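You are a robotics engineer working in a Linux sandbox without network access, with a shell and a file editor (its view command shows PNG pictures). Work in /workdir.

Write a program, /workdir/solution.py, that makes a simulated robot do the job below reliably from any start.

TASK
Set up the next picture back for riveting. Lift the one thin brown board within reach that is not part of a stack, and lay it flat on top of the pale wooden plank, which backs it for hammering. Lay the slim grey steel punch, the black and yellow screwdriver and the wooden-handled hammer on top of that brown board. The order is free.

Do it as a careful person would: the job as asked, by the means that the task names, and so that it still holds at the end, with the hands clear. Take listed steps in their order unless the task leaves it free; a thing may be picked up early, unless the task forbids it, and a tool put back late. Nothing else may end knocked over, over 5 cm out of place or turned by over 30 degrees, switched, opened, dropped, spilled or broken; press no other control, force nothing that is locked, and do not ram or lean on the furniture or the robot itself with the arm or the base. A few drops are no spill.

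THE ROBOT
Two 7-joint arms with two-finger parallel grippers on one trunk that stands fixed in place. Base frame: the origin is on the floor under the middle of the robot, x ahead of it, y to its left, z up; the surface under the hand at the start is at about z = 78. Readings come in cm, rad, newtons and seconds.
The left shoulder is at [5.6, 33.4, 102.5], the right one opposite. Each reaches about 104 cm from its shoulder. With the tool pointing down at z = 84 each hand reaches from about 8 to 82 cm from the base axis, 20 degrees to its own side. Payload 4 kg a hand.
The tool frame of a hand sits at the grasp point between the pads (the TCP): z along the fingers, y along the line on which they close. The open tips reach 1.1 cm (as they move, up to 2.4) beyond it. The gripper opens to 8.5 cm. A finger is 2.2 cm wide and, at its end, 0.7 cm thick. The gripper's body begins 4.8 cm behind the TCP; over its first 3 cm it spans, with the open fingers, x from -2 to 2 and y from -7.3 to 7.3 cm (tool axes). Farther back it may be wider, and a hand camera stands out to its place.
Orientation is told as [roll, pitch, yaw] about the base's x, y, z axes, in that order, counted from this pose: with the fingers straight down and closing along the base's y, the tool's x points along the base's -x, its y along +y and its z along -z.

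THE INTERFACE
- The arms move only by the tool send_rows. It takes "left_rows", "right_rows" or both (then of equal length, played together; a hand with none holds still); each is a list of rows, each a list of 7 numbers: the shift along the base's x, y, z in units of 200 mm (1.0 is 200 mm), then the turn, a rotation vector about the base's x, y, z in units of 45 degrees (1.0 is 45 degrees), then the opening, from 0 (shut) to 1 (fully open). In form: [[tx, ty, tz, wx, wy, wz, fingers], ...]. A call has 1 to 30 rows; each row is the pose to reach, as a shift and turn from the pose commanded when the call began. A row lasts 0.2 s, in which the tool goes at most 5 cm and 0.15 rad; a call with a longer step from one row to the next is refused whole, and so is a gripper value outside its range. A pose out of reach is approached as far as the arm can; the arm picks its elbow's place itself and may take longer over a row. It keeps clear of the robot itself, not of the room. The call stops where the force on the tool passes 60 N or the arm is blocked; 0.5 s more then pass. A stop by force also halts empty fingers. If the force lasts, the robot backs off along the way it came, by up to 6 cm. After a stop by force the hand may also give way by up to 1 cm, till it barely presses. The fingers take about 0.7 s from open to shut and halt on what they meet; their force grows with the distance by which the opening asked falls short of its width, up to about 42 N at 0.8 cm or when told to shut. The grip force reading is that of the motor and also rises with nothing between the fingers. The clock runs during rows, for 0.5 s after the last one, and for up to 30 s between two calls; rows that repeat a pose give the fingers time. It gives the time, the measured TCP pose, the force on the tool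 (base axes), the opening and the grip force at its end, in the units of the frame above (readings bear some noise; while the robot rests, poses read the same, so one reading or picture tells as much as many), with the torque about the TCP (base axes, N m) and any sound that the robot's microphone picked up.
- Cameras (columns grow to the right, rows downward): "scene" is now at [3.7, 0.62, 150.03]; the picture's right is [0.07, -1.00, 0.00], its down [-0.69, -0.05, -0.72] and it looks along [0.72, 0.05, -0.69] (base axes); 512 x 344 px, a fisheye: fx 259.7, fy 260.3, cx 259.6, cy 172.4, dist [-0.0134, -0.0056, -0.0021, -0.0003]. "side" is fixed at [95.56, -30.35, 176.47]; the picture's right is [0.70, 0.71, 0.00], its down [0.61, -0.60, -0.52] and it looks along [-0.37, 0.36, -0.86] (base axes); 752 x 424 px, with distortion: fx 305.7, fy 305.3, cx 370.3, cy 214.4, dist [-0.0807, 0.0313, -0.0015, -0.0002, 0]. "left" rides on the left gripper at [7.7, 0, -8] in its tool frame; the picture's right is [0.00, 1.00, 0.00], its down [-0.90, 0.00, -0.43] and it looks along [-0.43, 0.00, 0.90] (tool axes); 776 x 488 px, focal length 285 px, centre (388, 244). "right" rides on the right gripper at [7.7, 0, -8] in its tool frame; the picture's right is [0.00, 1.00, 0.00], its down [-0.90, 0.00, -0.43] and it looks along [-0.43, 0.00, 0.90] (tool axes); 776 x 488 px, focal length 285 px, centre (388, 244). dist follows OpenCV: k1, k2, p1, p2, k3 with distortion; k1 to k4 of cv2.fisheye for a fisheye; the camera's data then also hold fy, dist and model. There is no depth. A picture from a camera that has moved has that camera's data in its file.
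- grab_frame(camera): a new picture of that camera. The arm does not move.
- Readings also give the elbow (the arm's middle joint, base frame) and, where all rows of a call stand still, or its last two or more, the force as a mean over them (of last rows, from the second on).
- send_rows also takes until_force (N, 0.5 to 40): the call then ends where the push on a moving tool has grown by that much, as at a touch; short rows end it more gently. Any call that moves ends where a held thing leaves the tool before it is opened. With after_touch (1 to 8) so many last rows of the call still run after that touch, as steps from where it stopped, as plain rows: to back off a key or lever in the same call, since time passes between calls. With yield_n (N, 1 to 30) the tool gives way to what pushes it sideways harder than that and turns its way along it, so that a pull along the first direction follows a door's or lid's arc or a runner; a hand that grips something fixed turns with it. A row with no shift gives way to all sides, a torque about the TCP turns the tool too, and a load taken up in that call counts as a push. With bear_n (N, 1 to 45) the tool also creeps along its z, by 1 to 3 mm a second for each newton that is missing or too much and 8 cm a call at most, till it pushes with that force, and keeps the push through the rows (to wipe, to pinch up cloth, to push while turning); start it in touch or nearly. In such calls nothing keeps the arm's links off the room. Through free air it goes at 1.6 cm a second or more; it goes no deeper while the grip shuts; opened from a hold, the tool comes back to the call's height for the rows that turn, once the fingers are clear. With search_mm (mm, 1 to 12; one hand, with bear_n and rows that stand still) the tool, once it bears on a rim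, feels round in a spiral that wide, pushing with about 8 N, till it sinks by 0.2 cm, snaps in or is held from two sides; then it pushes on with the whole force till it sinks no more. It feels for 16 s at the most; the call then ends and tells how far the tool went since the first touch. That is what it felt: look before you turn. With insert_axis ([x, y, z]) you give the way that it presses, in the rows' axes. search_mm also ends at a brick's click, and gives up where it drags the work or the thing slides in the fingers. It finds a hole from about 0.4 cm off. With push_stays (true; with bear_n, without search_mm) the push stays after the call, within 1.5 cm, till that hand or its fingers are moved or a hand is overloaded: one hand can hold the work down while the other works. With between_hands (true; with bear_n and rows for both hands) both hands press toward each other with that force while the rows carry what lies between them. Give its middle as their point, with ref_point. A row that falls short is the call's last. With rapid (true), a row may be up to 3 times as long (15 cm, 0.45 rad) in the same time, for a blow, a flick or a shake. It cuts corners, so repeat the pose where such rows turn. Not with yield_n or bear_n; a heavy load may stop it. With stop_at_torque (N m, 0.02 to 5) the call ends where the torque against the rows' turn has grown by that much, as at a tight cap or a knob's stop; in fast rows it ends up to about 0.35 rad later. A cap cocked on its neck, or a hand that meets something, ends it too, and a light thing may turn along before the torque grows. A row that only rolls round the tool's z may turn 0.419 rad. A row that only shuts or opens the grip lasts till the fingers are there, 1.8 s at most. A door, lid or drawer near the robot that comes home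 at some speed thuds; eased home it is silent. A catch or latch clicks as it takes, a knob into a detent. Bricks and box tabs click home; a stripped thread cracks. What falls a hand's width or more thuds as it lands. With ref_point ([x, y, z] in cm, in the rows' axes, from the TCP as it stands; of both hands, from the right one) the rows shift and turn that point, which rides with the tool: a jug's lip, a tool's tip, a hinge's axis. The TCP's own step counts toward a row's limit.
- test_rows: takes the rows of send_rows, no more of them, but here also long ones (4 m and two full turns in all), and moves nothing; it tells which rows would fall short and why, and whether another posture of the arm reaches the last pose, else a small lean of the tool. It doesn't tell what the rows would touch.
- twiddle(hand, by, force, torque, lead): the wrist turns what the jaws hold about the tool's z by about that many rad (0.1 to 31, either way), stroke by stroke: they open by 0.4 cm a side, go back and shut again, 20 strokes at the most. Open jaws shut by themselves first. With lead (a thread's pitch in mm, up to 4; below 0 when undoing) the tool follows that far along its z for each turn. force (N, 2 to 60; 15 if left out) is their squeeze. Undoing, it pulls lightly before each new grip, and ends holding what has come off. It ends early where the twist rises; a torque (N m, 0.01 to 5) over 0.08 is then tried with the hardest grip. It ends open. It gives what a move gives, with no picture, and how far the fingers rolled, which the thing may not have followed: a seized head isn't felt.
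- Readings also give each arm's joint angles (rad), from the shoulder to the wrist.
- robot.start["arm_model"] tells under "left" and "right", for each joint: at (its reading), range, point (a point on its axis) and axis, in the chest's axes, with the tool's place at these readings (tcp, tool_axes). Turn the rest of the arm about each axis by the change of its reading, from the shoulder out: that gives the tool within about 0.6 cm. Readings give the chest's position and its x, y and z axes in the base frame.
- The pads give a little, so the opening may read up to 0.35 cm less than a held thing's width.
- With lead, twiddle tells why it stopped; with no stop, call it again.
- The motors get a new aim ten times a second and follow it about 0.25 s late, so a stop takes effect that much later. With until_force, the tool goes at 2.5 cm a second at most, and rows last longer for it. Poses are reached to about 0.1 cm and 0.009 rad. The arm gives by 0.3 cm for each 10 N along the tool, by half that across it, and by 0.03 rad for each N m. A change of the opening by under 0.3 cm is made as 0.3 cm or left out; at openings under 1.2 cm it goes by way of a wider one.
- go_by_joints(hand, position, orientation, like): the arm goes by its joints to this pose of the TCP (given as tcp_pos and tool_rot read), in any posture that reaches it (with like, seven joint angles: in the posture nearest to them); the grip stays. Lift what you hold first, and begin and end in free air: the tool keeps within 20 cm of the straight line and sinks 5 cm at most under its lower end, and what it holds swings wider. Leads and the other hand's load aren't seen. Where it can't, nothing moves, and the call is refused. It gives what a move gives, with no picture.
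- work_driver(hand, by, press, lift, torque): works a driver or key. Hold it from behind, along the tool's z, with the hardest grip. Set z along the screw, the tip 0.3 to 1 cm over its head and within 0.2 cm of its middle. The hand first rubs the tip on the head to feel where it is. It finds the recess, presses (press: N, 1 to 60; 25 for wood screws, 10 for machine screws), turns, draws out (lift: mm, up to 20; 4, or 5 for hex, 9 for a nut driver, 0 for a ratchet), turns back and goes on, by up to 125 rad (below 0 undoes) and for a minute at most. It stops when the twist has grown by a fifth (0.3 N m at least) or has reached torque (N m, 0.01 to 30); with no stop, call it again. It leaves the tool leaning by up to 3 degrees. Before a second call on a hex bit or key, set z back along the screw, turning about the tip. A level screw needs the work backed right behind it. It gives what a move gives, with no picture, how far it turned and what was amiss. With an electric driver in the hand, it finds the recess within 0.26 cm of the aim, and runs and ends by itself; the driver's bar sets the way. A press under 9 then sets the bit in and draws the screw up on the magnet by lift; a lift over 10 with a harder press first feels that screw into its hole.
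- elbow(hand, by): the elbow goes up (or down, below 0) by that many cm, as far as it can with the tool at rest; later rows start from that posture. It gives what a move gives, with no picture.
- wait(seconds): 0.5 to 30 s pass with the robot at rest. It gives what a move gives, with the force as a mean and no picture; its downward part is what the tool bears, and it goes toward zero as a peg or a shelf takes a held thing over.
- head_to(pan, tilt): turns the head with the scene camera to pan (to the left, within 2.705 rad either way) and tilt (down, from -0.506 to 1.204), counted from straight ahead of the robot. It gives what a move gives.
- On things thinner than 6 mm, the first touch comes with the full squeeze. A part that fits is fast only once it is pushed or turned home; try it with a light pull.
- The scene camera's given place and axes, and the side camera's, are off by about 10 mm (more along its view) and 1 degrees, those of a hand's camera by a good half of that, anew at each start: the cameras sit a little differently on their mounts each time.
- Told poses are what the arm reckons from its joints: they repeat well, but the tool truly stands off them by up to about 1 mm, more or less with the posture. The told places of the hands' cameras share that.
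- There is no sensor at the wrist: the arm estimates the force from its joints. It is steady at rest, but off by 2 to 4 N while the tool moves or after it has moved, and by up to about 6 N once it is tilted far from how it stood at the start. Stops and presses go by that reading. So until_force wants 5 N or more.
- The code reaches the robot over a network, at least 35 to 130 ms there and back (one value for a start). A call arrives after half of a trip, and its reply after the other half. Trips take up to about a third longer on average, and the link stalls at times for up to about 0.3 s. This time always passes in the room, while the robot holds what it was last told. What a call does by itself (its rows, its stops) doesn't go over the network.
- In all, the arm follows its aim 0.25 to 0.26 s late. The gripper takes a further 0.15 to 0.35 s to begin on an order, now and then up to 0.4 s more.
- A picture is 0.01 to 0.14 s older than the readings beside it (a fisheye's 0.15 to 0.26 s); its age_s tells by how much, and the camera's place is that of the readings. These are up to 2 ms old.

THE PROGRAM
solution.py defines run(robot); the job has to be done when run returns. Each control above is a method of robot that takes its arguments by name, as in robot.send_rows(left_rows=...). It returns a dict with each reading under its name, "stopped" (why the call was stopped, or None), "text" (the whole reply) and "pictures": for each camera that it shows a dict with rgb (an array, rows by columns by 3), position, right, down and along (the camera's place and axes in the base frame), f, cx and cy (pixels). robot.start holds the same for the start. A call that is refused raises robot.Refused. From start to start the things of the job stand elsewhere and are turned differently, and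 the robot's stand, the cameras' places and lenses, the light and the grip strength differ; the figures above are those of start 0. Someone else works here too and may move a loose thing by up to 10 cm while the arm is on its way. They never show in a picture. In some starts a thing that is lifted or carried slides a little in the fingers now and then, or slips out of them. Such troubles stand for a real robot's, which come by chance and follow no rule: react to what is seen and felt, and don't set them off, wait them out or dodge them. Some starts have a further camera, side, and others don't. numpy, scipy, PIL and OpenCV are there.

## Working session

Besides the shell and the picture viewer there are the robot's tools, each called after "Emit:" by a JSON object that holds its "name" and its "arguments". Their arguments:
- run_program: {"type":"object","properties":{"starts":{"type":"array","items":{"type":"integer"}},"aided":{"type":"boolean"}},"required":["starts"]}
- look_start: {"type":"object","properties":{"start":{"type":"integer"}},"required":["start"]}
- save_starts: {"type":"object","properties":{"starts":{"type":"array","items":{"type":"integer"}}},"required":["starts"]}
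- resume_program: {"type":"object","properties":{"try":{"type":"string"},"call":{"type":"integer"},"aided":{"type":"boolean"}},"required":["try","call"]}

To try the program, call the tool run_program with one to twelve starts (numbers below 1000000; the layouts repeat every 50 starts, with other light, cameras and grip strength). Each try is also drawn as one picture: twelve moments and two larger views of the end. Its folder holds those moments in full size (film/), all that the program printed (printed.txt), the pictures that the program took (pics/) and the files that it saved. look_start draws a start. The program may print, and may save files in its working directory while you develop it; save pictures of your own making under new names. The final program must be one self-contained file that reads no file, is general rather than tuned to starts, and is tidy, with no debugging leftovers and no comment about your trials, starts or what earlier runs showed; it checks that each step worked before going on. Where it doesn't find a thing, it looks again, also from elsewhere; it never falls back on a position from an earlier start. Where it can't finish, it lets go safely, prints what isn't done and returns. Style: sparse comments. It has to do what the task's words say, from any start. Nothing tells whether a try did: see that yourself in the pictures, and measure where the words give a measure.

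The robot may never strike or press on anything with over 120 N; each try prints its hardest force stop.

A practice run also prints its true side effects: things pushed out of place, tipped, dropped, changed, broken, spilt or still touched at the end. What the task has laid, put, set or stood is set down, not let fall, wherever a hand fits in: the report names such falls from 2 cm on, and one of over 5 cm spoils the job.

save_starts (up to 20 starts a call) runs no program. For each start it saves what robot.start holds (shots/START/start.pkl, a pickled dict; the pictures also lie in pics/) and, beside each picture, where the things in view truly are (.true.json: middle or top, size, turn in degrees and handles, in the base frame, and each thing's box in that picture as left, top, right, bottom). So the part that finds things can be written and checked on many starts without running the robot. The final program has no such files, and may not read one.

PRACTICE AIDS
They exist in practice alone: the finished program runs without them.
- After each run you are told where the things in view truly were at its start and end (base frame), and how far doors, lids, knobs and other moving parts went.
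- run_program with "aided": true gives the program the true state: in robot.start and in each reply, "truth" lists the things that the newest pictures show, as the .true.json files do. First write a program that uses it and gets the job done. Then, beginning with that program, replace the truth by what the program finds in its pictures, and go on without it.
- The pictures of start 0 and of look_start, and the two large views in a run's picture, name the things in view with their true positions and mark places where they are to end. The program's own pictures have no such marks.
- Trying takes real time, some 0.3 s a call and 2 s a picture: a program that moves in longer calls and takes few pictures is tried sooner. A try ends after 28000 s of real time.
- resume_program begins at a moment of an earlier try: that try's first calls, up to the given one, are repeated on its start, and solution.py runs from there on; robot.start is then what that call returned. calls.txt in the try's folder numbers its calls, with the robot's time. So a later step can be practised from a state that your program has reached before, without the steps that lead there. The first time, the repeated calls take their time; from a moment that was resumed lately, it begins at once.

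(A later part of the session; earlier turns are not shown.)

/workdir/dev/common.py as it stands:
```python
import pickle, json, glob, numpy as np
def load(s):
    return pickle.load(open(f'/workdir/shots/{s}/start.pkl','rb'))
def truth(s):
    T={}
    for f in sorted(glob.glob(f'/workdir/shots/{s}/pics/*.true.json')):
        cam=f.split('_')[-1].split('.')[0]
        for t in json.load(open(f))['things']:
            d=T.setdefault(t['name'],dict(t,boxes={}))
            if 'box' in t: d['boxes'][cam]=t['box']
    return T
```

View /workdir/dev/scene_0.png

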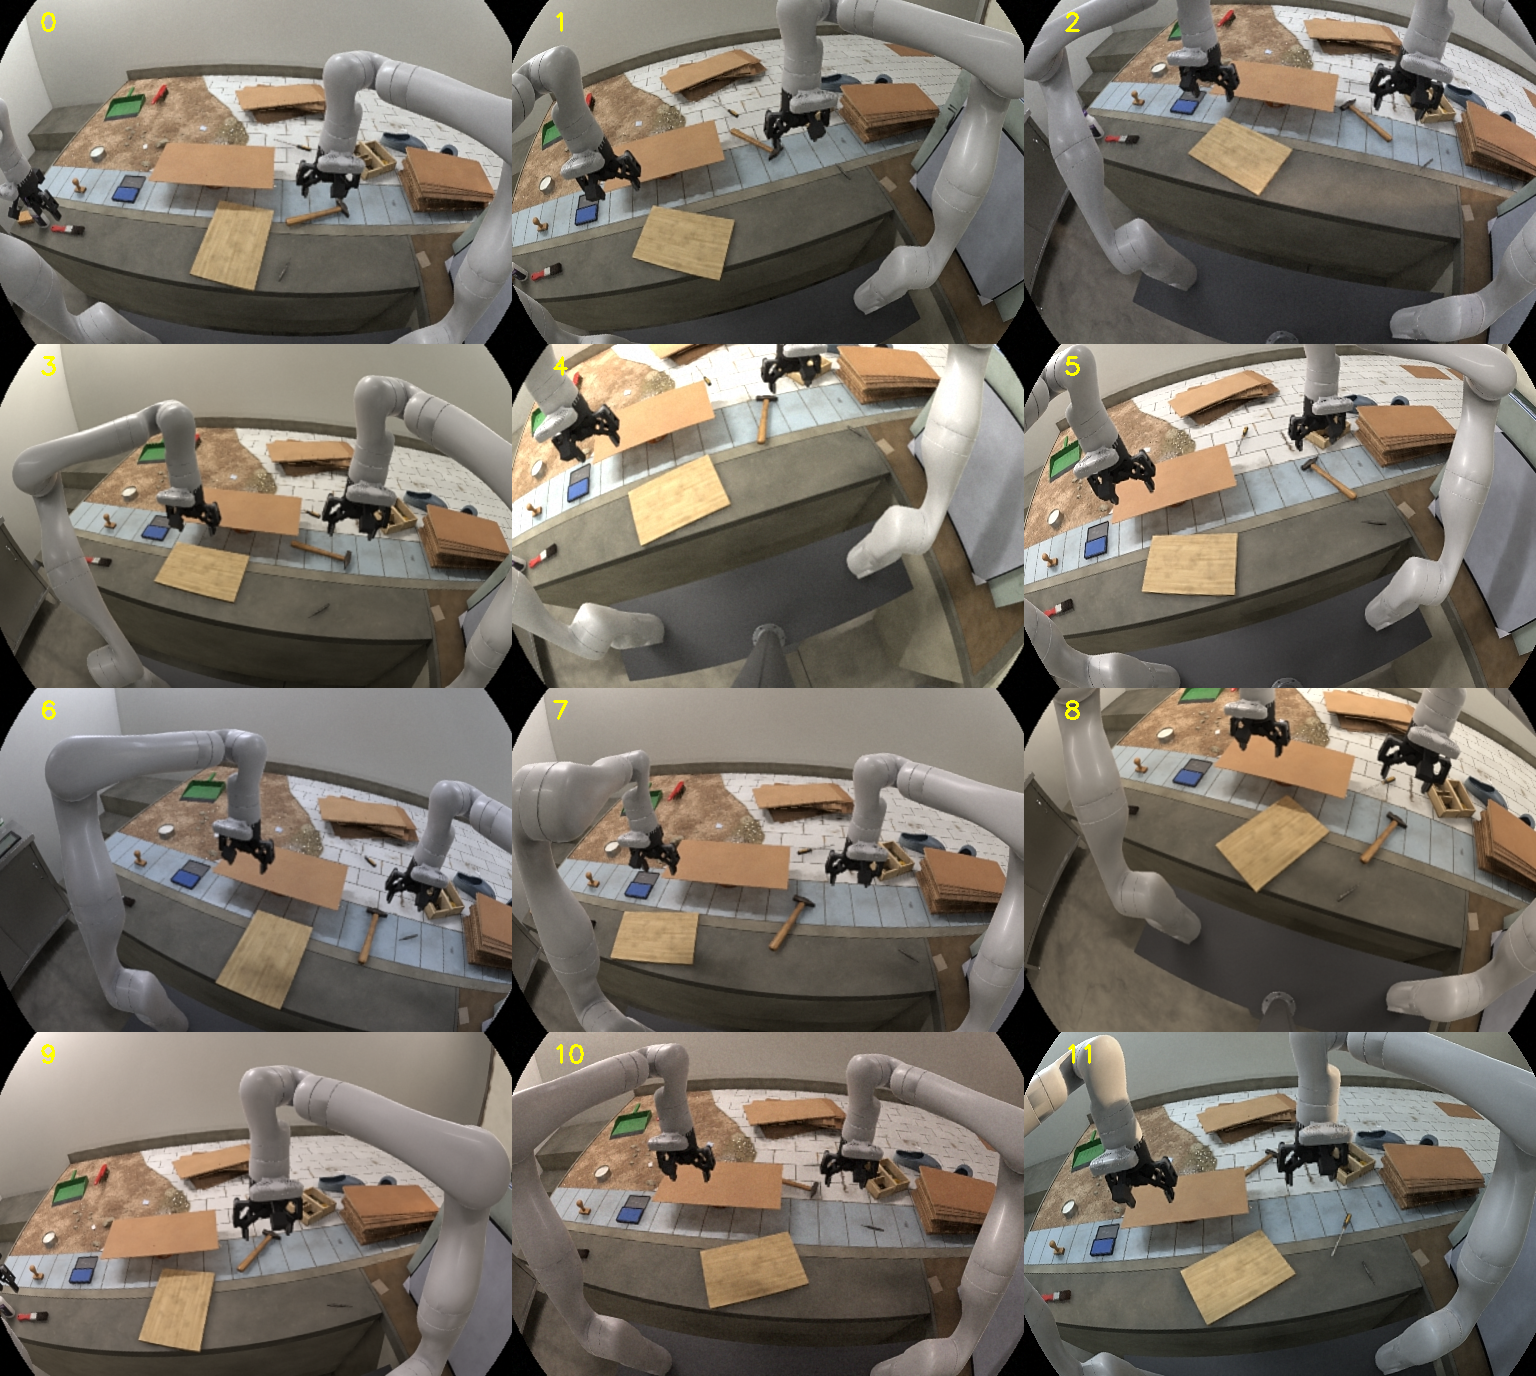

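View /workdir/dev/scene_12.png

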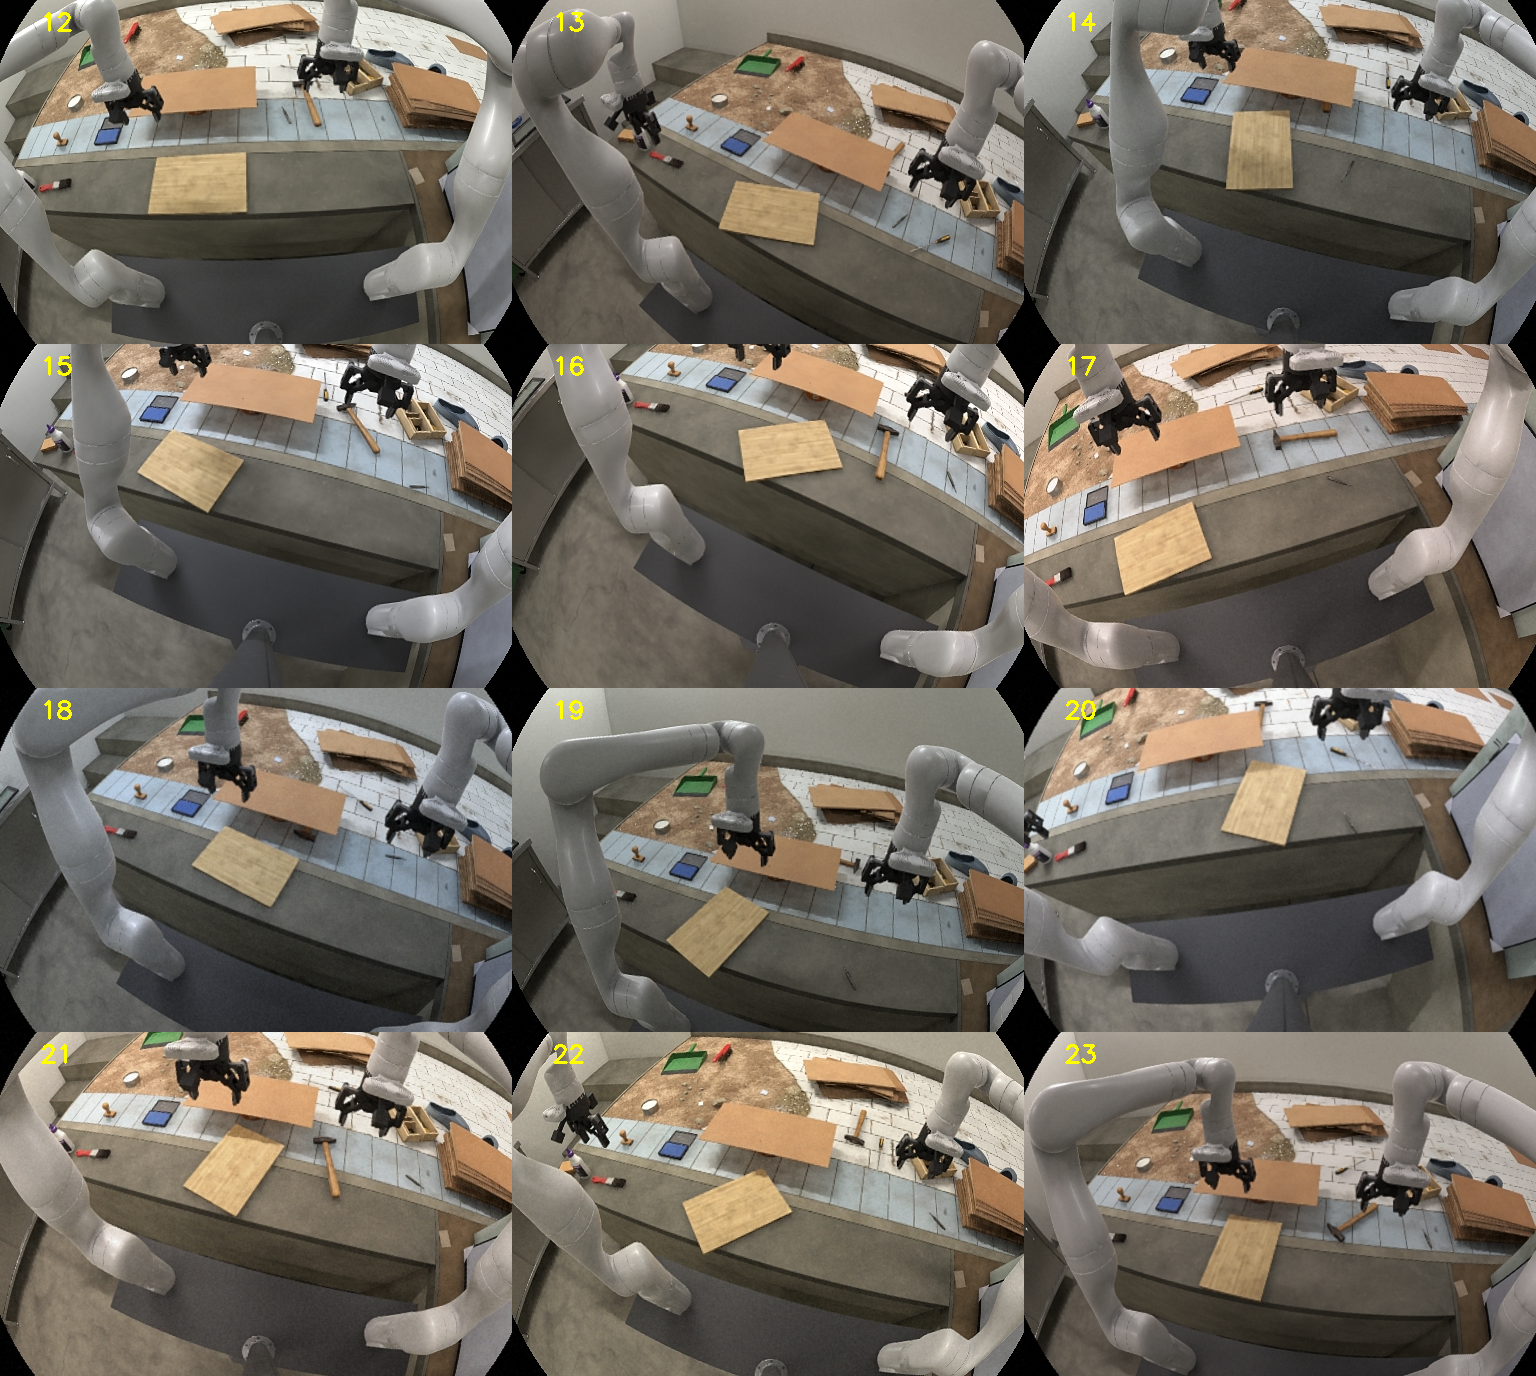

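```bash
cd /workdir; python3 - <<'E'
import sys; sys.path.insert(0,'dev')
from common import *
import cv2
seen=set()
for s in range(40):
    T=truth(s)
    b=T['work board']['centre']
    for n,t in T.items():
        if n in ['work board','scrap plank','nail punch','screwdriver','hammer']: continue
        key=(n,round(t['centre'][0]-b[0]+72),round(t['centre'][1]-b[1]+23))
        if key not in seen:
            seen.add(key); print(s,key,t['centre'],t['size'],t['yaw'],t['foot_top_z'])
ims=[]
for s in [1,4,11,14,18,27]:
    im=load(s)['pictures']['right']['rgb'].copy(); cv2.putText(im,str(s),(40,30),0,0.8,(255,255,0),2)
    ims.append(im)
M=np.vstack([np.hstack(ims[i:i+2]) for i in range(0,6,2)])
cv2.imwrite(f'dev/a.png',M[...,::-1])
ims=[]
for s in [1,4,11,14]:
    im=load(s)['pictures']['left']['rgb'].copy(); cv2.putText(im,str(s),(40,30),0,0.8,(255,255,0),2)
    ims.append(im)
M=np.vstack([np.hstack(ims[i:i+2]) for i in range(0,4,2)])
cv2.imwrite(f'dev/b.png',M[...,::-1])
E
```

```text
0 ('paint brush', 39, 80) [39.0, 80.0, 78.8] [18.5, 3.5, 1.7] -82.0 [78.0, 79.7]
0 ('picture hanger', 71, 1) [71.3, 0.7, 78.1] [1.1, 1.8, 0.3] -150.0 [78.0, 78.3]
0 ('glue bottle', 39, 96) [39.0, 96.0, 86.7] [6.6, 4.2, 17.5] -80.0 [78.0, 95.5]
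0 ('ink pad', 64, 59) [64.0, 59.0, 78.8] [11.0, 14.4, 1.6] -90.0 [78.0, 79.6]
1 ('hand cleaner tub', 72, 23) [72.0, 18.0, 82.5] [11.0, 11.0, 8.9] -90.0 [78.0, 86.9]Traceback (most recent call last):
  File "<stdin>", line 12, in <module>
KeyError: 'size'
```

View /workdir/dev/a.png

```text
The path /workdir/dev/a.png does not exist. Please provide a valid path.
```

View /workdir/dev/b.png

```text
The path /workdir/dev/b.png does not exist. Please provide a valid path.
```

```bash
cd /workdir; python3 - <<'E'
import sys; sys.path.insert(0,'dev')
from common import *
import cv2
seen=set()
for s in range(40):
    T=truth(s)
    b=T['work board']['centre']
    for n,t in T.items():
        if n in ['work board','scrap plank','nail punch','screwdriver','hammer']: continue
        c=t.get('centre') or t.get('top')
        key=(n,round(c[0]-b[0]+72),round(c[1]-b[1]+23))
        if key not in seen:
            seen.add(key); print(s,key,{k:v for k,v in t.items() if k not in('boxes','box','name')})
ims=[]
for s in [1,4,11,14,18,27]:
    im=load(s)['pictures']['right']['rgb'].copy(); cv2.putText(im,str(s),(40,30),0,0.8,(255,255,0),2)
    ims.append(im)
M=np.vstack([np.hstack(ims[i:i+2]) for i in range(0,6,2)])
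cv2.imwrite(f'dev/a.png',M[...,::-1])
ims=[]
for s in [1,4,11,14]:
    im=load(s)['pictures']['left']['rgb'].copy(); cv2.putText(im,str(s),(40,30),0,0.8,(255,255,0),2)
    ims.append(im)
M=np.vstack([np.hstack(ims[i:i+2]) for i in range(0,4,2)])
cv2.imwrite(f'dev/b.png',M[...,::-1])
E
```

```text
0 ('paint brush', 39, 80) {'centre': [39.0, 80.0, 78.8], 'size': [18.5, 3.5, 1.7], 'yaw': -82.0, 'tilt': 0, 'foot_top_z': [78.0, 79.7], 'handles': [[38.3, 85.4, 78.8]]}
0 ('picture hanger', 71, 1) {'centre': [71.3, 0.7, 78.1], 'size': [1.1, 1.8, 0.3], 'yaw': -150.0, 'tilt': 0, 'foot_top_z': [78.0, 78.3]}
0 ('glue bottle', 39, 96) {'centre': [39.0, 96.0, 86.7], 'size': [6.6, 4.2, 17.5], 'yaw': -80.0, 'tilt': 0, 'foot_top_z': [78.0, 95.5]}
0 ('ink pad', 64, 59) {'centre': [64.0, 59.0, 78.8], 'size': [11.0, 14.4, 1.6], 'yaw': -90.0, 'tilt': 0, 'foot_top_z': [78.0, 79.6]}
1 ('hand cleaner tub', 72, 23) {'centre': [72.0, 18.0, 82.5], 'size': [11.0, 11.0, 8.9], 'yaw': -90.0, 'tilt': 0, 'foot_top_z': [78.0, 86.9]}
5 ('picture hanger ring', 72, -1) {'centre': [67.1, -5.7, 78.1], 'moves': 'turns', 'axis': [-0.87, -0.5, 0.0], 'pivot': [66.7, -4.9, 78.1], 'now': -2.9, 'shut_open': [0.0, 100.0]}
6 ('tile shard', 79, 50) {'centre': [74.1, 50.3, 77.5], 'size': [8.3, 8.1, 0.5], 'yaw': -90.0, 'tilt': 0, 'foot_top_z': [77.3, 77.8]}
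7 ('mortar lump', 80, 57) {'centre': [79.7, 57.4, 78.3], 'size': [5.8, 3.7, 2.1], 'yaw': -90.0, 'tilt': 0, 'foot_top_z': [77.3, 79.4]}
8 ('mortar crumb', 84, 31) {'centre': [78.7, 30.9, 77.6], 'size': [1.6, 1.7, 0.6], 'yaw': -90.0, 'tilt': 0, 'foot_top_z': [77.3, 77.9]}
9 ('rubber stamp', 60, 85) {'centre': [65.0, 85.0, 81.9], 'size': [6.2, 3.2, 7.8], 'yaw': -90.0, 'tilt': 0, 'foot_top_z': [78.0, 85.8], 'handles': [[65.0, 85.0, 84.1]]}
22 ('wooden caddy', 88, -42) {'centre': [83.0, -42.3, 81.2], 'size': [19.1, 18.7, 6.5], 'yaw': -66.0, 'tilt': 0, 'foot_top_z': [78.0, 84.5], 'handles': [[83.0, -42.1, 83.7]]}
31 ('sanding block', 39, 110) {'centre': [44.0, 105.0, 79.5], 'size': [11.0, 6.2, 3.0], 'yaw': -70.0, 'tilt': 0, 'foot_top_z': [78.0, 81.0]}
```

View /workdir/dev/a.png

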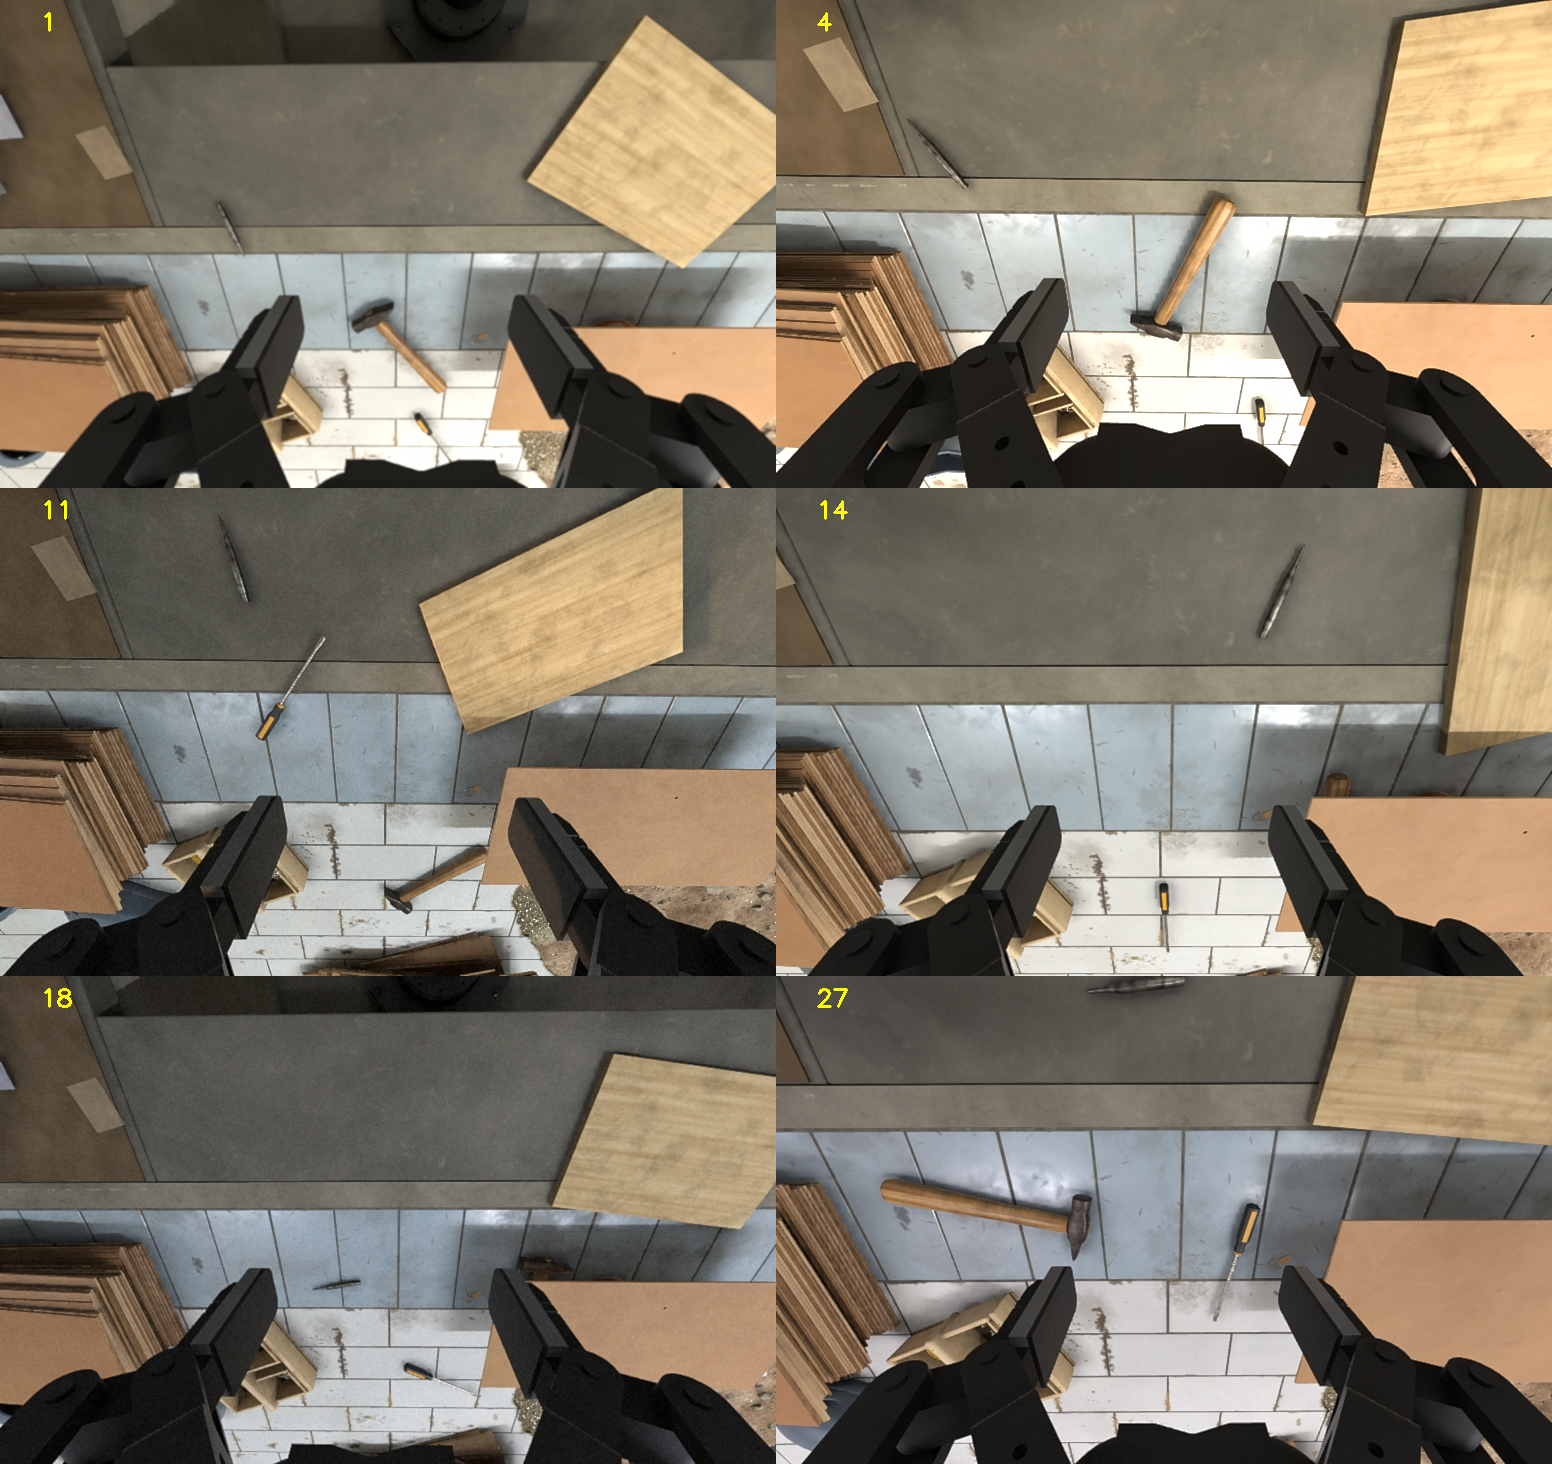

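View /workdir/dev/b.png

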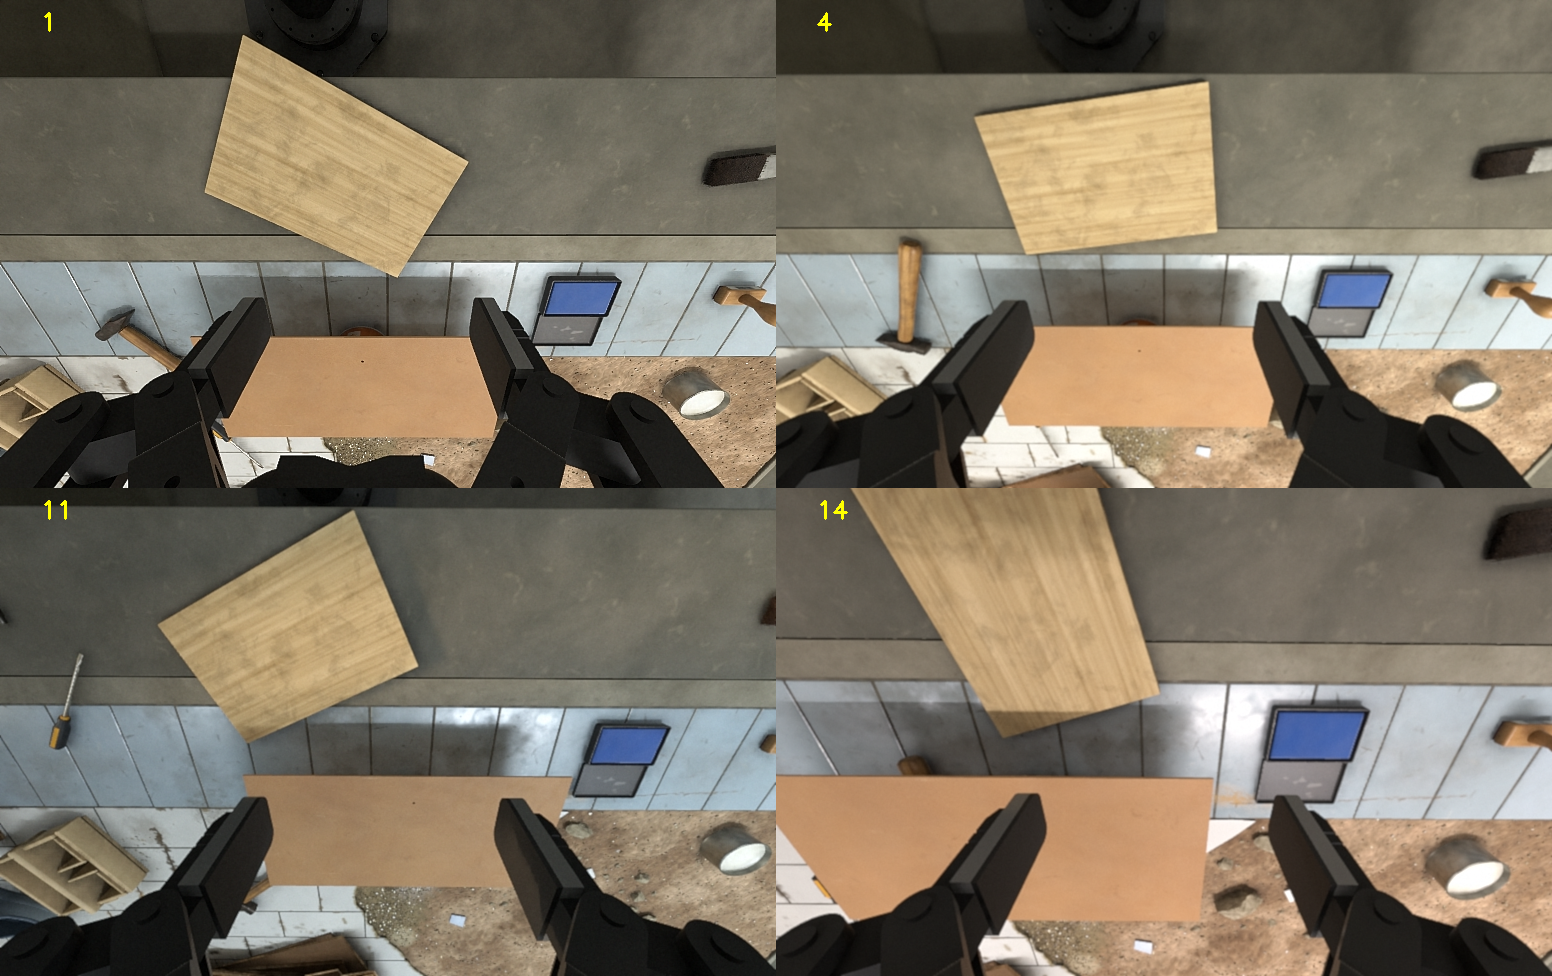

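```bash
cd /workdir; cat > dev/kin0.py <<'E'
import numpy as np
from scipy.spatial.transform import Rotation as Rot
DOWN = np.diag([-1.0, 1.0, -1.0])
def unit(v):
    v=np.asarray(v,float); return v/np.linalg.norm(v)
def rv(v): return Rot.from_rotvec(v).as_matrix()
def rotvec(R): return Rot.from_matrix(R).as_rotvec()
def from_rpy(rpy): return Rot.from_euler('xyz',rpy).as_matrix()@DOWN
def to_rpy(R): return Rot.from_matrix(R@DOWN).as_euler('xyz')
def frame(z,y):
    z=unit(z); y=unit(np.asarray(y,float)-z*np.dot(y,z)); return np.column_stack([np.cross(y,z),y,z])
def axis_rot(a,t):
    K=np.array([[0,-a[2],a[1]],[a[2],0,-a[0]],[-a[1],a[0],0]])
    return np.eye(3)+np.sin(t)*K+(1-np.cos(t))*K@K
class Kin:
    def __init__(s,start,hand):
        m=start['arm_model'][hand]
        C=np.array(start['chest axes']).T; c=np.array(start['chest position'])
        s.q0=np.array(m['at']); s.lo,s.hi=np.array(m['range']).T
        s.pt=np.array(m['point'])@C.T+c; s.ax=np.array([unit(a) for a in np.array(m['axis'])@C.T])
        s.tcp=C@np.array(m['tcp'])+c; s.R=C@np.array(m['tool_axes']).T
    def fk(s,q):
        R=np.eye(3); t=np.zeros(3); P=[];A=[]
        for i in range(7):
            P.append(R@s.pt[i]+t); A.append(R@s.ax[i])
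            Q=axis_rot(s.ax[i],q[i]-s.q0[i])
            t=t+R@(s.pt[i]-Q@s.pt[i]); R=R@Q
        return R@s.tcp+t,R@s.R,np.array(P),np.array(A)
    def ik(s,p,R,q,iters=80,margin=0.03):
        q=np.array(q,float)
        for _ in range(iters):
            p1,R1,P,A=s.fk(q)
            e=np.r_[p-p1,30*rotvec(R@R1.T)]
            if np.linalg.norm(e)<0.03: return q
            J=np.vstack([np.cross(A,p1-P).T,30*A.T])
            d=J.T@np.linalg.solve(J@J.T+1.0*np.eye(6),e)
            d*=min(1,0.4/np.abs(d).max())
            q=np.clip(q+d,s.lo+margin,s.hi-margin)
        return None
    def solutions(s,p,R,n=40,seed=0):
        g=np.random.default_rng(seed); out=[]
        for i in range(n):
            q=s.ik(p,R,g.uniform(s.lo,s.hi)*0.9)
            if q is not None: out.append(q)
        return out
E
python3 - <<'E'
import sys; sys.path.insert(0,'dev')
from common import *; from kin0 import *
np.set_printoptions(precision=2,suppress=True,linewidth=160)
d=load(0)
for h in ['left','right']:
    k=Kin(d,h)
    p,R,P,A=k.fk(np.zeros(7)); print(h,p,'\n',R,'\n',P,'\n',A)
    for s in range(1,4):
        e=load(s); p,R,_,_=k.fk(e[h+'_joint angles']); print(p,e[h+'_tcp_pos'],to_rpy(R),e[h+'_joint angles'])
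k=Kin(d,'right')
for az in [90,70]:
  for sg in [1,-1]:
    a=np.radians(az)
    R=frame([np.cos(a),np.sin(a),-0.08],[0,0,sg])
    print(az,sg,R[:,0])
    for q in k.solutions(np.array([72,1.5,87.5]),R,30):
        el=k.fk(q)[2][3]
        if el[2]>105 and q[1]>0: print(q,el)
E
```

```text
left [  6.01  32.85 206.95] 
 [[-1. -0. -0.]
 [ 0. -1. -0.]
 [-0. -0.  1.]] 
 [[  6.02  32.99  89.64]
 [  6.02  33.52 102.48]
 [  6.01  34.17 123.52]
 [  6.01  33.52 144.56]
 [  6.01  32.88 165.4 ]
 [  6.01  32.87 176.  ]
 [  6.01  32.85 192.74]] 
 [[ 0.  0. -1.]
 [ 0.  1.  0.]
 [-0. -0.  1.]
 [ 0.  1. -0.]
 [-0.  0.  1.]
 [ 0.  1. -0.]
 [-0. -0.  1.]]
[ 40.4   21.93 109.07] [40.4, 21.95, 109.08] [-0. -0.  0.] [-0.038, 0.138, -0.4, 1.578, 0.052, 1.435, 2.775]
[ 45.11  30.35 106.61] [45.12, 30.3, 106.61] [ 0. -0.  0.] [-0.81, 0.688, -1.623, 1.541, 0.689, 1.627, 2.358]
[ 46.79  27.73 104.08] [46.79, 27.67, 104.14] [0. 0. 0.] [2.361, -0.735, 1.513, 1.602, 0.735, 1.588, 2.286]
right [  6.   -32.86 206.93] 
 [[-1. -0. -0.]
 [ 0. -1. -0.]
 [-0. -0.  1.]] 
 [[  6.   -33.01  89.64]
 [  6.   -33.55 102.48]
 [  6.   -34.19 123.52]
 [  6.01 -33.55 144.55]
 [  6.   -32.91 165.39]
 [  6.   -32.89 175.98]
 [  6.   -32.87 192.72]] 
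 [[ 0.  0.  1.]
 [ 0.  1.  0.]
 [ 0.  0. -1.]
 [ 0.  1. -0.]
 [ 0.  0. -1.]
 [ 0.  1.  0.]
 [ 0.  0. -1.]]
[ 41.32 -20.23 109.31] [41.32, -20.17, 109.34] [ 0. -0.  0.] [-0.482, 0.314, -1.122, 1.517, 0.283, 1.487, 2.498]
[ 44.24 -12.69 112.92] [44.23, -12.69, 112.87] [ 0. -0. -0.] [0.122, 0.333, -0.552, 1.239, 0.173, 1.614, 2.499]
[ 44.66 -11.39 111.58] [44.6, -11.3, 111.59] [-0.  0. -0.] [0.225, 0.344, -0.431, 1.248, 0.141, 1.58, 2.506]
90 1 [-1.  0.  0.]
[ 0.11  1.4   0.16  0.85 -1.68  1.55 -2.48] [ 47.31 -28.99 109.45]
[-0.03  1.42 -0.23  0.83  1.81 -1.37  0.65] [ 47.54 -34.65 109.  ]
[ 0.25  1.44  0.57  0.86 -2.05  1.74 -2.53] [ 46.62 -23.22 107.51]
[ 0.1   1.4   0.13  0.85 -1.66  1.54 -2.47] [ 47.34 -29.4  109.49]
90 -1 [ 1. -0.  0.]
[-0.    1.41 -0.16  0.84 -1.4   1.4   0.66] [ 47.53 -33.65 109.23]
[ 0.3   1.47  0.72  0.86 -2.2   1.8   0.57] [ 46.27 -21.34 106.18]
[ 0.06  1.4   0.03  0.84 -1.57  1.49  0.67] [ 47.43 -30.92 109.54]
[-0.15  1.49 -0.65  0.82  2.21 -1.2  -2.57] [ 47.32 -40.08 106.2 ]
[ 0.15  1.41  0.28  0.85 -1.79  1.61  0.66] [ 47.15 -27.2  109.12]
[-0.09  1.45 -0.43  0.83 -1.14  1.28  0.62] [ 47.49 -37.45 107.92]
70 1 [-0.94  0.34  0.  ]
[ 0.02  1.23 -0.14  1.38 -1.84  1.18 -2.04] [ 45.63 -32.78 116.63]
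[-0.35  1.48 -0.94  1.36 -1.22  0.59 -2.07] [ 44.99 -48.24 106.91]
[ 0.12  1.22  0.05  1.38  1.19 -1.31  1.05] [ 45.29 -28.67 116.92]
[ 0.42  1.3   0.61  1.4  -2.31  1.65 -2.3 ] [ 43.32 -16.89 113.38]
[ 0.16  1.22  0.11  1.38 -1.99  1.35 -2.11] [ 45.12 -27.22 116.86]
70 -1 [ 0.94 -0.34  0.  ]
[-0.01  1.24 -0.2   1.38 -1.8   1.14  1.11] [ 45.7  -33.97 116.39]
[ 0.48  1.34  0.72  1.4  -2.4   1.71  0.78] [ 42.76 -14.76 111.8 ]
[ 0.1   1.22  0.    1.38 -1.92  1.28  1.07] [ 45.39 -29.69 116.91]
[-0.37  1.51 -1.    1.36 -1.14  0.54  1.04] [ 44.76 -49.15 105.47]
[-0.27  1.37 -0.71  1.36  1.7  -0.77 -2.01] [ 45.56 -44.51 111.08]
[ 0.24  1.23  0.25  1.39 -2.07  1.43  0.99] [ 44.73 -24.28 116.42]
[ 0.3   1.25  0.37  1.39  0.99 -1.51 -2.2 ] [ 44.33 -21.7  115.67]
[-0.2   1.32 -0.57  1.37 -1.56  0.88  1.14] [ 45.76 -41.75 113.17]
```

```bash
cd /workdir; cat > dev/exp_lib.py <<'E'
import time
class Bot:
    def __init__(s,robot):
        s.r=robot; s.last=robot.start; s.kin={h:Kin(robot.start,h) for h in('left','right')}; s.open={'left':1.0,'right':1.0}
        s.T={}
        s.take(robot.start)
    def take(s,r):
        s.last=r
        for t in r.get('truth',[]) or []: s.T[t['name']]=t
        return r
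    def pose(s,h): return np.array(s.last[h+'_tcp_pos']),from_rpy(s.last[h+'_tool_rot'])
    def q(s,h): return np.array(s.last[h+'_joint angles'])
    def log(s,h,tag=''):
        L=s.last; print(tag,'t',L['time_s'],L[h+'_tcp_pos'],L[h+'_tool_rot'],'F',L[h+'_wrist_force'],'T',L[h+'_torque'],'w',L[h+'_grip_width'],L[h+'_finger_force'],'q',L[h+'_joint angles'],L['stopped'],list(L.get('pictures',{})))
    def rows(s,h,poses,**kw):
        p0,R0=s.pose(h)
        rows=[[*((p-p0)/20),*(rotvec(R@R0.T)/(np.pi/4)),o] for p,R,o in poses]
        s.open[h]=poses[-1][2]
        return s.take(s.r.send_rows(**{h+'_rows':[[float(x) for x in r] for r in rows]},**kw))
    def move(s,h,p=None,R=None,o=None,step=3.0,turn=0.1,hold=0,**kw):
        p0,R0=s.pose(h); p=p0 if p is None else np.array(p,float); R=R0 if R is None else R
        o0=s.open[h]; o=o0 if o is None else o
        w=rotvec(R@R0.T); n=int(max(1,np.ceil(np.linalg.norm(p-p0)/step),np.ceil(np.linalg.norm(w)/turn)))
        P=[(p0+(p-p0)*i/n,rv(w*i/n)@R0,o) for i in range(1,n+1)]; P+=[P[-1]]*hold
        for i in range(0,len(P),30):
            r=s.rows(h,P[i:i+30],**kw)
            if r['stopped']: break
        return r
    def joints(s,h,p,R,like):
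        q=s.kin[h].ik(np.array(p,float),R,like)
        return s.take(s.r.go_by_joints(hand=h,position=[float(x) for x in p],orientation=[float(x) for x in to_rpy(R)],like=[float(x) for x in (q if q is not None else like)]))
    def grab(s,c):
        return s.take({**s.last,**s.r.grab_frame(camera=c)})
def aim(az,el,up=1):
    a,e=np.radians(az),np.radians(el)
    z=np.array([np.cos(a)*np.cos(e),np.sin(a)*np.cos(e),-np.sin(e)])
    return frame(z,[0,0,up])
E
cat > dev/e1.py <<'E'
def run(robot):
    b=Bot(robot); h='right'
    c=np.array(b.T['work board']['centre'])
    t=time.time()
    b.joints('left',[35,65,110],DOWN,[-0.85,0.1,0,1.68,0,1.36,-2.25]); b.log('left'); print(b.last['text'],time.time()-t)
    R=aim(80,4,1); g=c+[0,-22.5+1.0,0.05]
    b.joints(h,g-R[:,2]*8+[0,0,15],R,[0.1,1.2,0.05,1.38,-1.9,1.3,-2.1]); b.log(h)
    t=time.time()
    b.move(h,g-R[:,2]*8,o=0.4); b.log(h); print(b.last['text'],time.time()-t)
    b.move(h,g,step=1.5); b.log(h)
    b.grab('right')
    b.move(h,o=0,hold=3); b.log(h,'shut'); print(b.T['work board'])
    b.move(h,g+[0,0,5],step=0.7); b.log(h,'lift'); b.grab('scene'); print(b.T['work board'])
    b.take(robot.wait(seconds=5)); b.log(h,'wait'); b.grab('scene'); print(b.T['work board'])
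    b.move(h,g+[-25,0,10],step=2); b.log(h,'carry'); b.grab('scene'); print(b.T['work board'])
    b.grab('right')
    b.take(robot.wait(seconds=10)); b.log(h,'wait'); b.grab('scene'); print(b.T['work board'])
E
cat dev/kin0.py dev/exp_lib.py dev/e1.py > solution.py
```

```text
(no output)
```

Emit:
{"name": "run_program", "arguments": {"starts": [1], "aided": true}}

```text
start 1: the program ran to its end; ended at 58 s after 15 calls; force stops 0; side effects: board is still touched; picture: runs/003_start1/film.png
truly, at the start (base frame, cm): work board middle [72.0, 18.0, 87.4], turned -90.0 degrees; scrap plank middle [40.8, 15.4, 78.6], turned 63.0 degrees; nail punch middle [50.3, -44.6, 78.5], turned 12.0 degrees; screwdriver middle [100.9, -11.2, 78.9], turned 28.0 degrees; hammer middle [74.3, -17.6, 79.2], turned 36.0 degrees; hand cleaner tub middle [72.0, 18.0, 82.5], turned -90.0 degrees
truly, at the end (base frame, cm): work board middle [47.0, 17.9, 95.7], turned -90.0 degrees; scrap plank middle [40.8, 15.4, 78.6], turned 63.0 degrees; nail punch middle [50.3, -44.6, 78.5], turned 12.0 degrees; screwdriver middle [100.9, -11.2, 78.9], turned 28.0 degrees; hammer middle [74.3, -17.6, 79.2], turned 36.0 degrees; paint brush middle [39.0, 75.0, 78.8], turned -82.0 degrees; lid middle [72.0, 18.0, 86.8], turned -90.0 degrees; hand cleaner tub middle [72.0, 18.0, 82.5], turned -90.0 degrees; glue bottle middle [39.0, 91.0, 86.7], turned -80.0 degrees; rubber stamp middle [60.0, 80.0, 81.9], turned -90.0 degrees; ink pad middle [64.0, 54.0, 78.8], turned -90.0 degrees
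truly, parts that move: picture hanger ring turns from 0 (shut) to 100 (open) degrees: 29.5 at the start, -2.9 to 29.5 on the way, -2.9 at the end
, 110.03]
left_tool_rot: [-0.002, -0.002, -0.002]
left_wrist_force: [-0.4, 0.1, 2.5]
left_torque: [0.06, 0.04, 0.02]
left_grip_width: 8.53
left_finger_force: 0.0
left_joint angles: [-0.777, 0.284, 0.089, 1.347, -0.028, 1.511, -2.278]
left_elbow: [14.11, 41.71, 142.88]
right_tcp_pos: [70.65, -11.29, 88.14]
right_tool_rot: [1.504, -0.002, -0.173]
right_wrist_force: [-2.6, -1.1, -0.8]
right_torque: [0.1, 0.0, -0.55]
right_grip_width: 3.44
right_finger_force: 0.2
right_joint angles: [-0.124, 1.276, 0.047, 1.19, -1.585, 1.532, -2.246]
right_elbow: [45.9, -38.49, 114.68]
right joints allow a turn about the tool's z of: [0.698, -5.236]
chest position: [-0.0, 0.01, 102.48]
chest axes: [[1.0, 0.0, 0.0], [0.0, 1.0, 0.0], [0.0, 0.0, 1.0]]
head pan, tilt: [-0.307, 0.878] 1.444823980331421
 t 33.8 [72.01, -3.57, 87.34] [1.501, 0.0, -0.173] F [-2.0, 0.8, 0.2] T [-0.21, 0.05, -0.57] w 3.44 0.1 q [-0.01, 1.302, 0.016, 1.145, -1.658, 1.428, -2.265] None []
shut t 35.9 [72.04, -3.5, 87.66] [1.533, -0.002, -0.173] F [-2.0, -2.1, 2.2] T [0.92, -0.27, -0.42] w 0.36 33.0 q [-0.016, 1.316, 0.002, 1.136, -1.669, 1.443, -2.255] None []
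{'name': 'work board', 'centre': [72.0, 18.0, 87.5], 'size': [45.0, 22.2, 0.3], 'yaw': -90.0, 'tilt': 0, 'foot_top_z': [87.2, 87.8]}
lift t 37.9 [71.94, -3.55, 92.09] [1.494, 0.002, -0.175] F [-2.5, -1.3, -3.2] T [-0.28, -0.22, -0.61] w 0.32 32.3 q [-0.012, 1.204, 0.009, 1.194, -1.641, 1.414, -2.318] None []
{'name': 'work board', 'centre': [72.0, 17.9, 90.2], 'size': [45.0, 22.2, 0.3], 'yaw': -90.0, 'tilt': 5, 'foot_top_z': [87.9, 92.5]}
wait t 43.7 [71.95, -3.56, 92.1] [1.494, 0.002, -0.175] F [-2.5, -1.3, -3.4] T [-0.27, -0.23, -0.64] w 0.32 32.5 q [-0.014, 1.204, 0.009, 1.194, -1.641, 1.414, -2.318] None []
{'name': 'work board', 'centre': [72.0, 17.9, 90.2], 'size': [45.0, 22.2, 0.3], 'yaw': -90.0, 'tilt': 5, 'foot_top_z': [87.8, 92.5]}
carry t 47.0 [47.03, -3.51, 97.52] [1.498, 0.002, -0.173] F [-1.3, -0.3, -2.7] T [-0.49, -0.16, -0.42] w 0.32 32.3 q [-0.042, 0.831, -0.019, 2.162, -1.7, 1.464, -1.719] None []
{'name': 'work board', 'centre': [47.0, 17.9, 95.7], 'size': [45.0, 22.2, 0.3], 'yaw': -90.0, 'tilt': 5, 'foot_top_z': [93.5, 97.9]}
wait t 57.9 [46.99, -3.52, 97.48] [1.499, 0.004, -0.173] F [-2.1, -0.6, -3.1] T [-0.47, -0.15, -0.48] w 0.32 32.2 q [-0.042, 0.833, -0.019, 2.164, -1.7, 1.464, -1.717] None []
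{'name': 'work board', 'centre': [47.0, 17.9, 95.7], 'size': [45.0, 22.2, 0.3], 'yaw': -90.0, 'tilt': 5, 'foot_top_z': [93.4, 97.9]}
```

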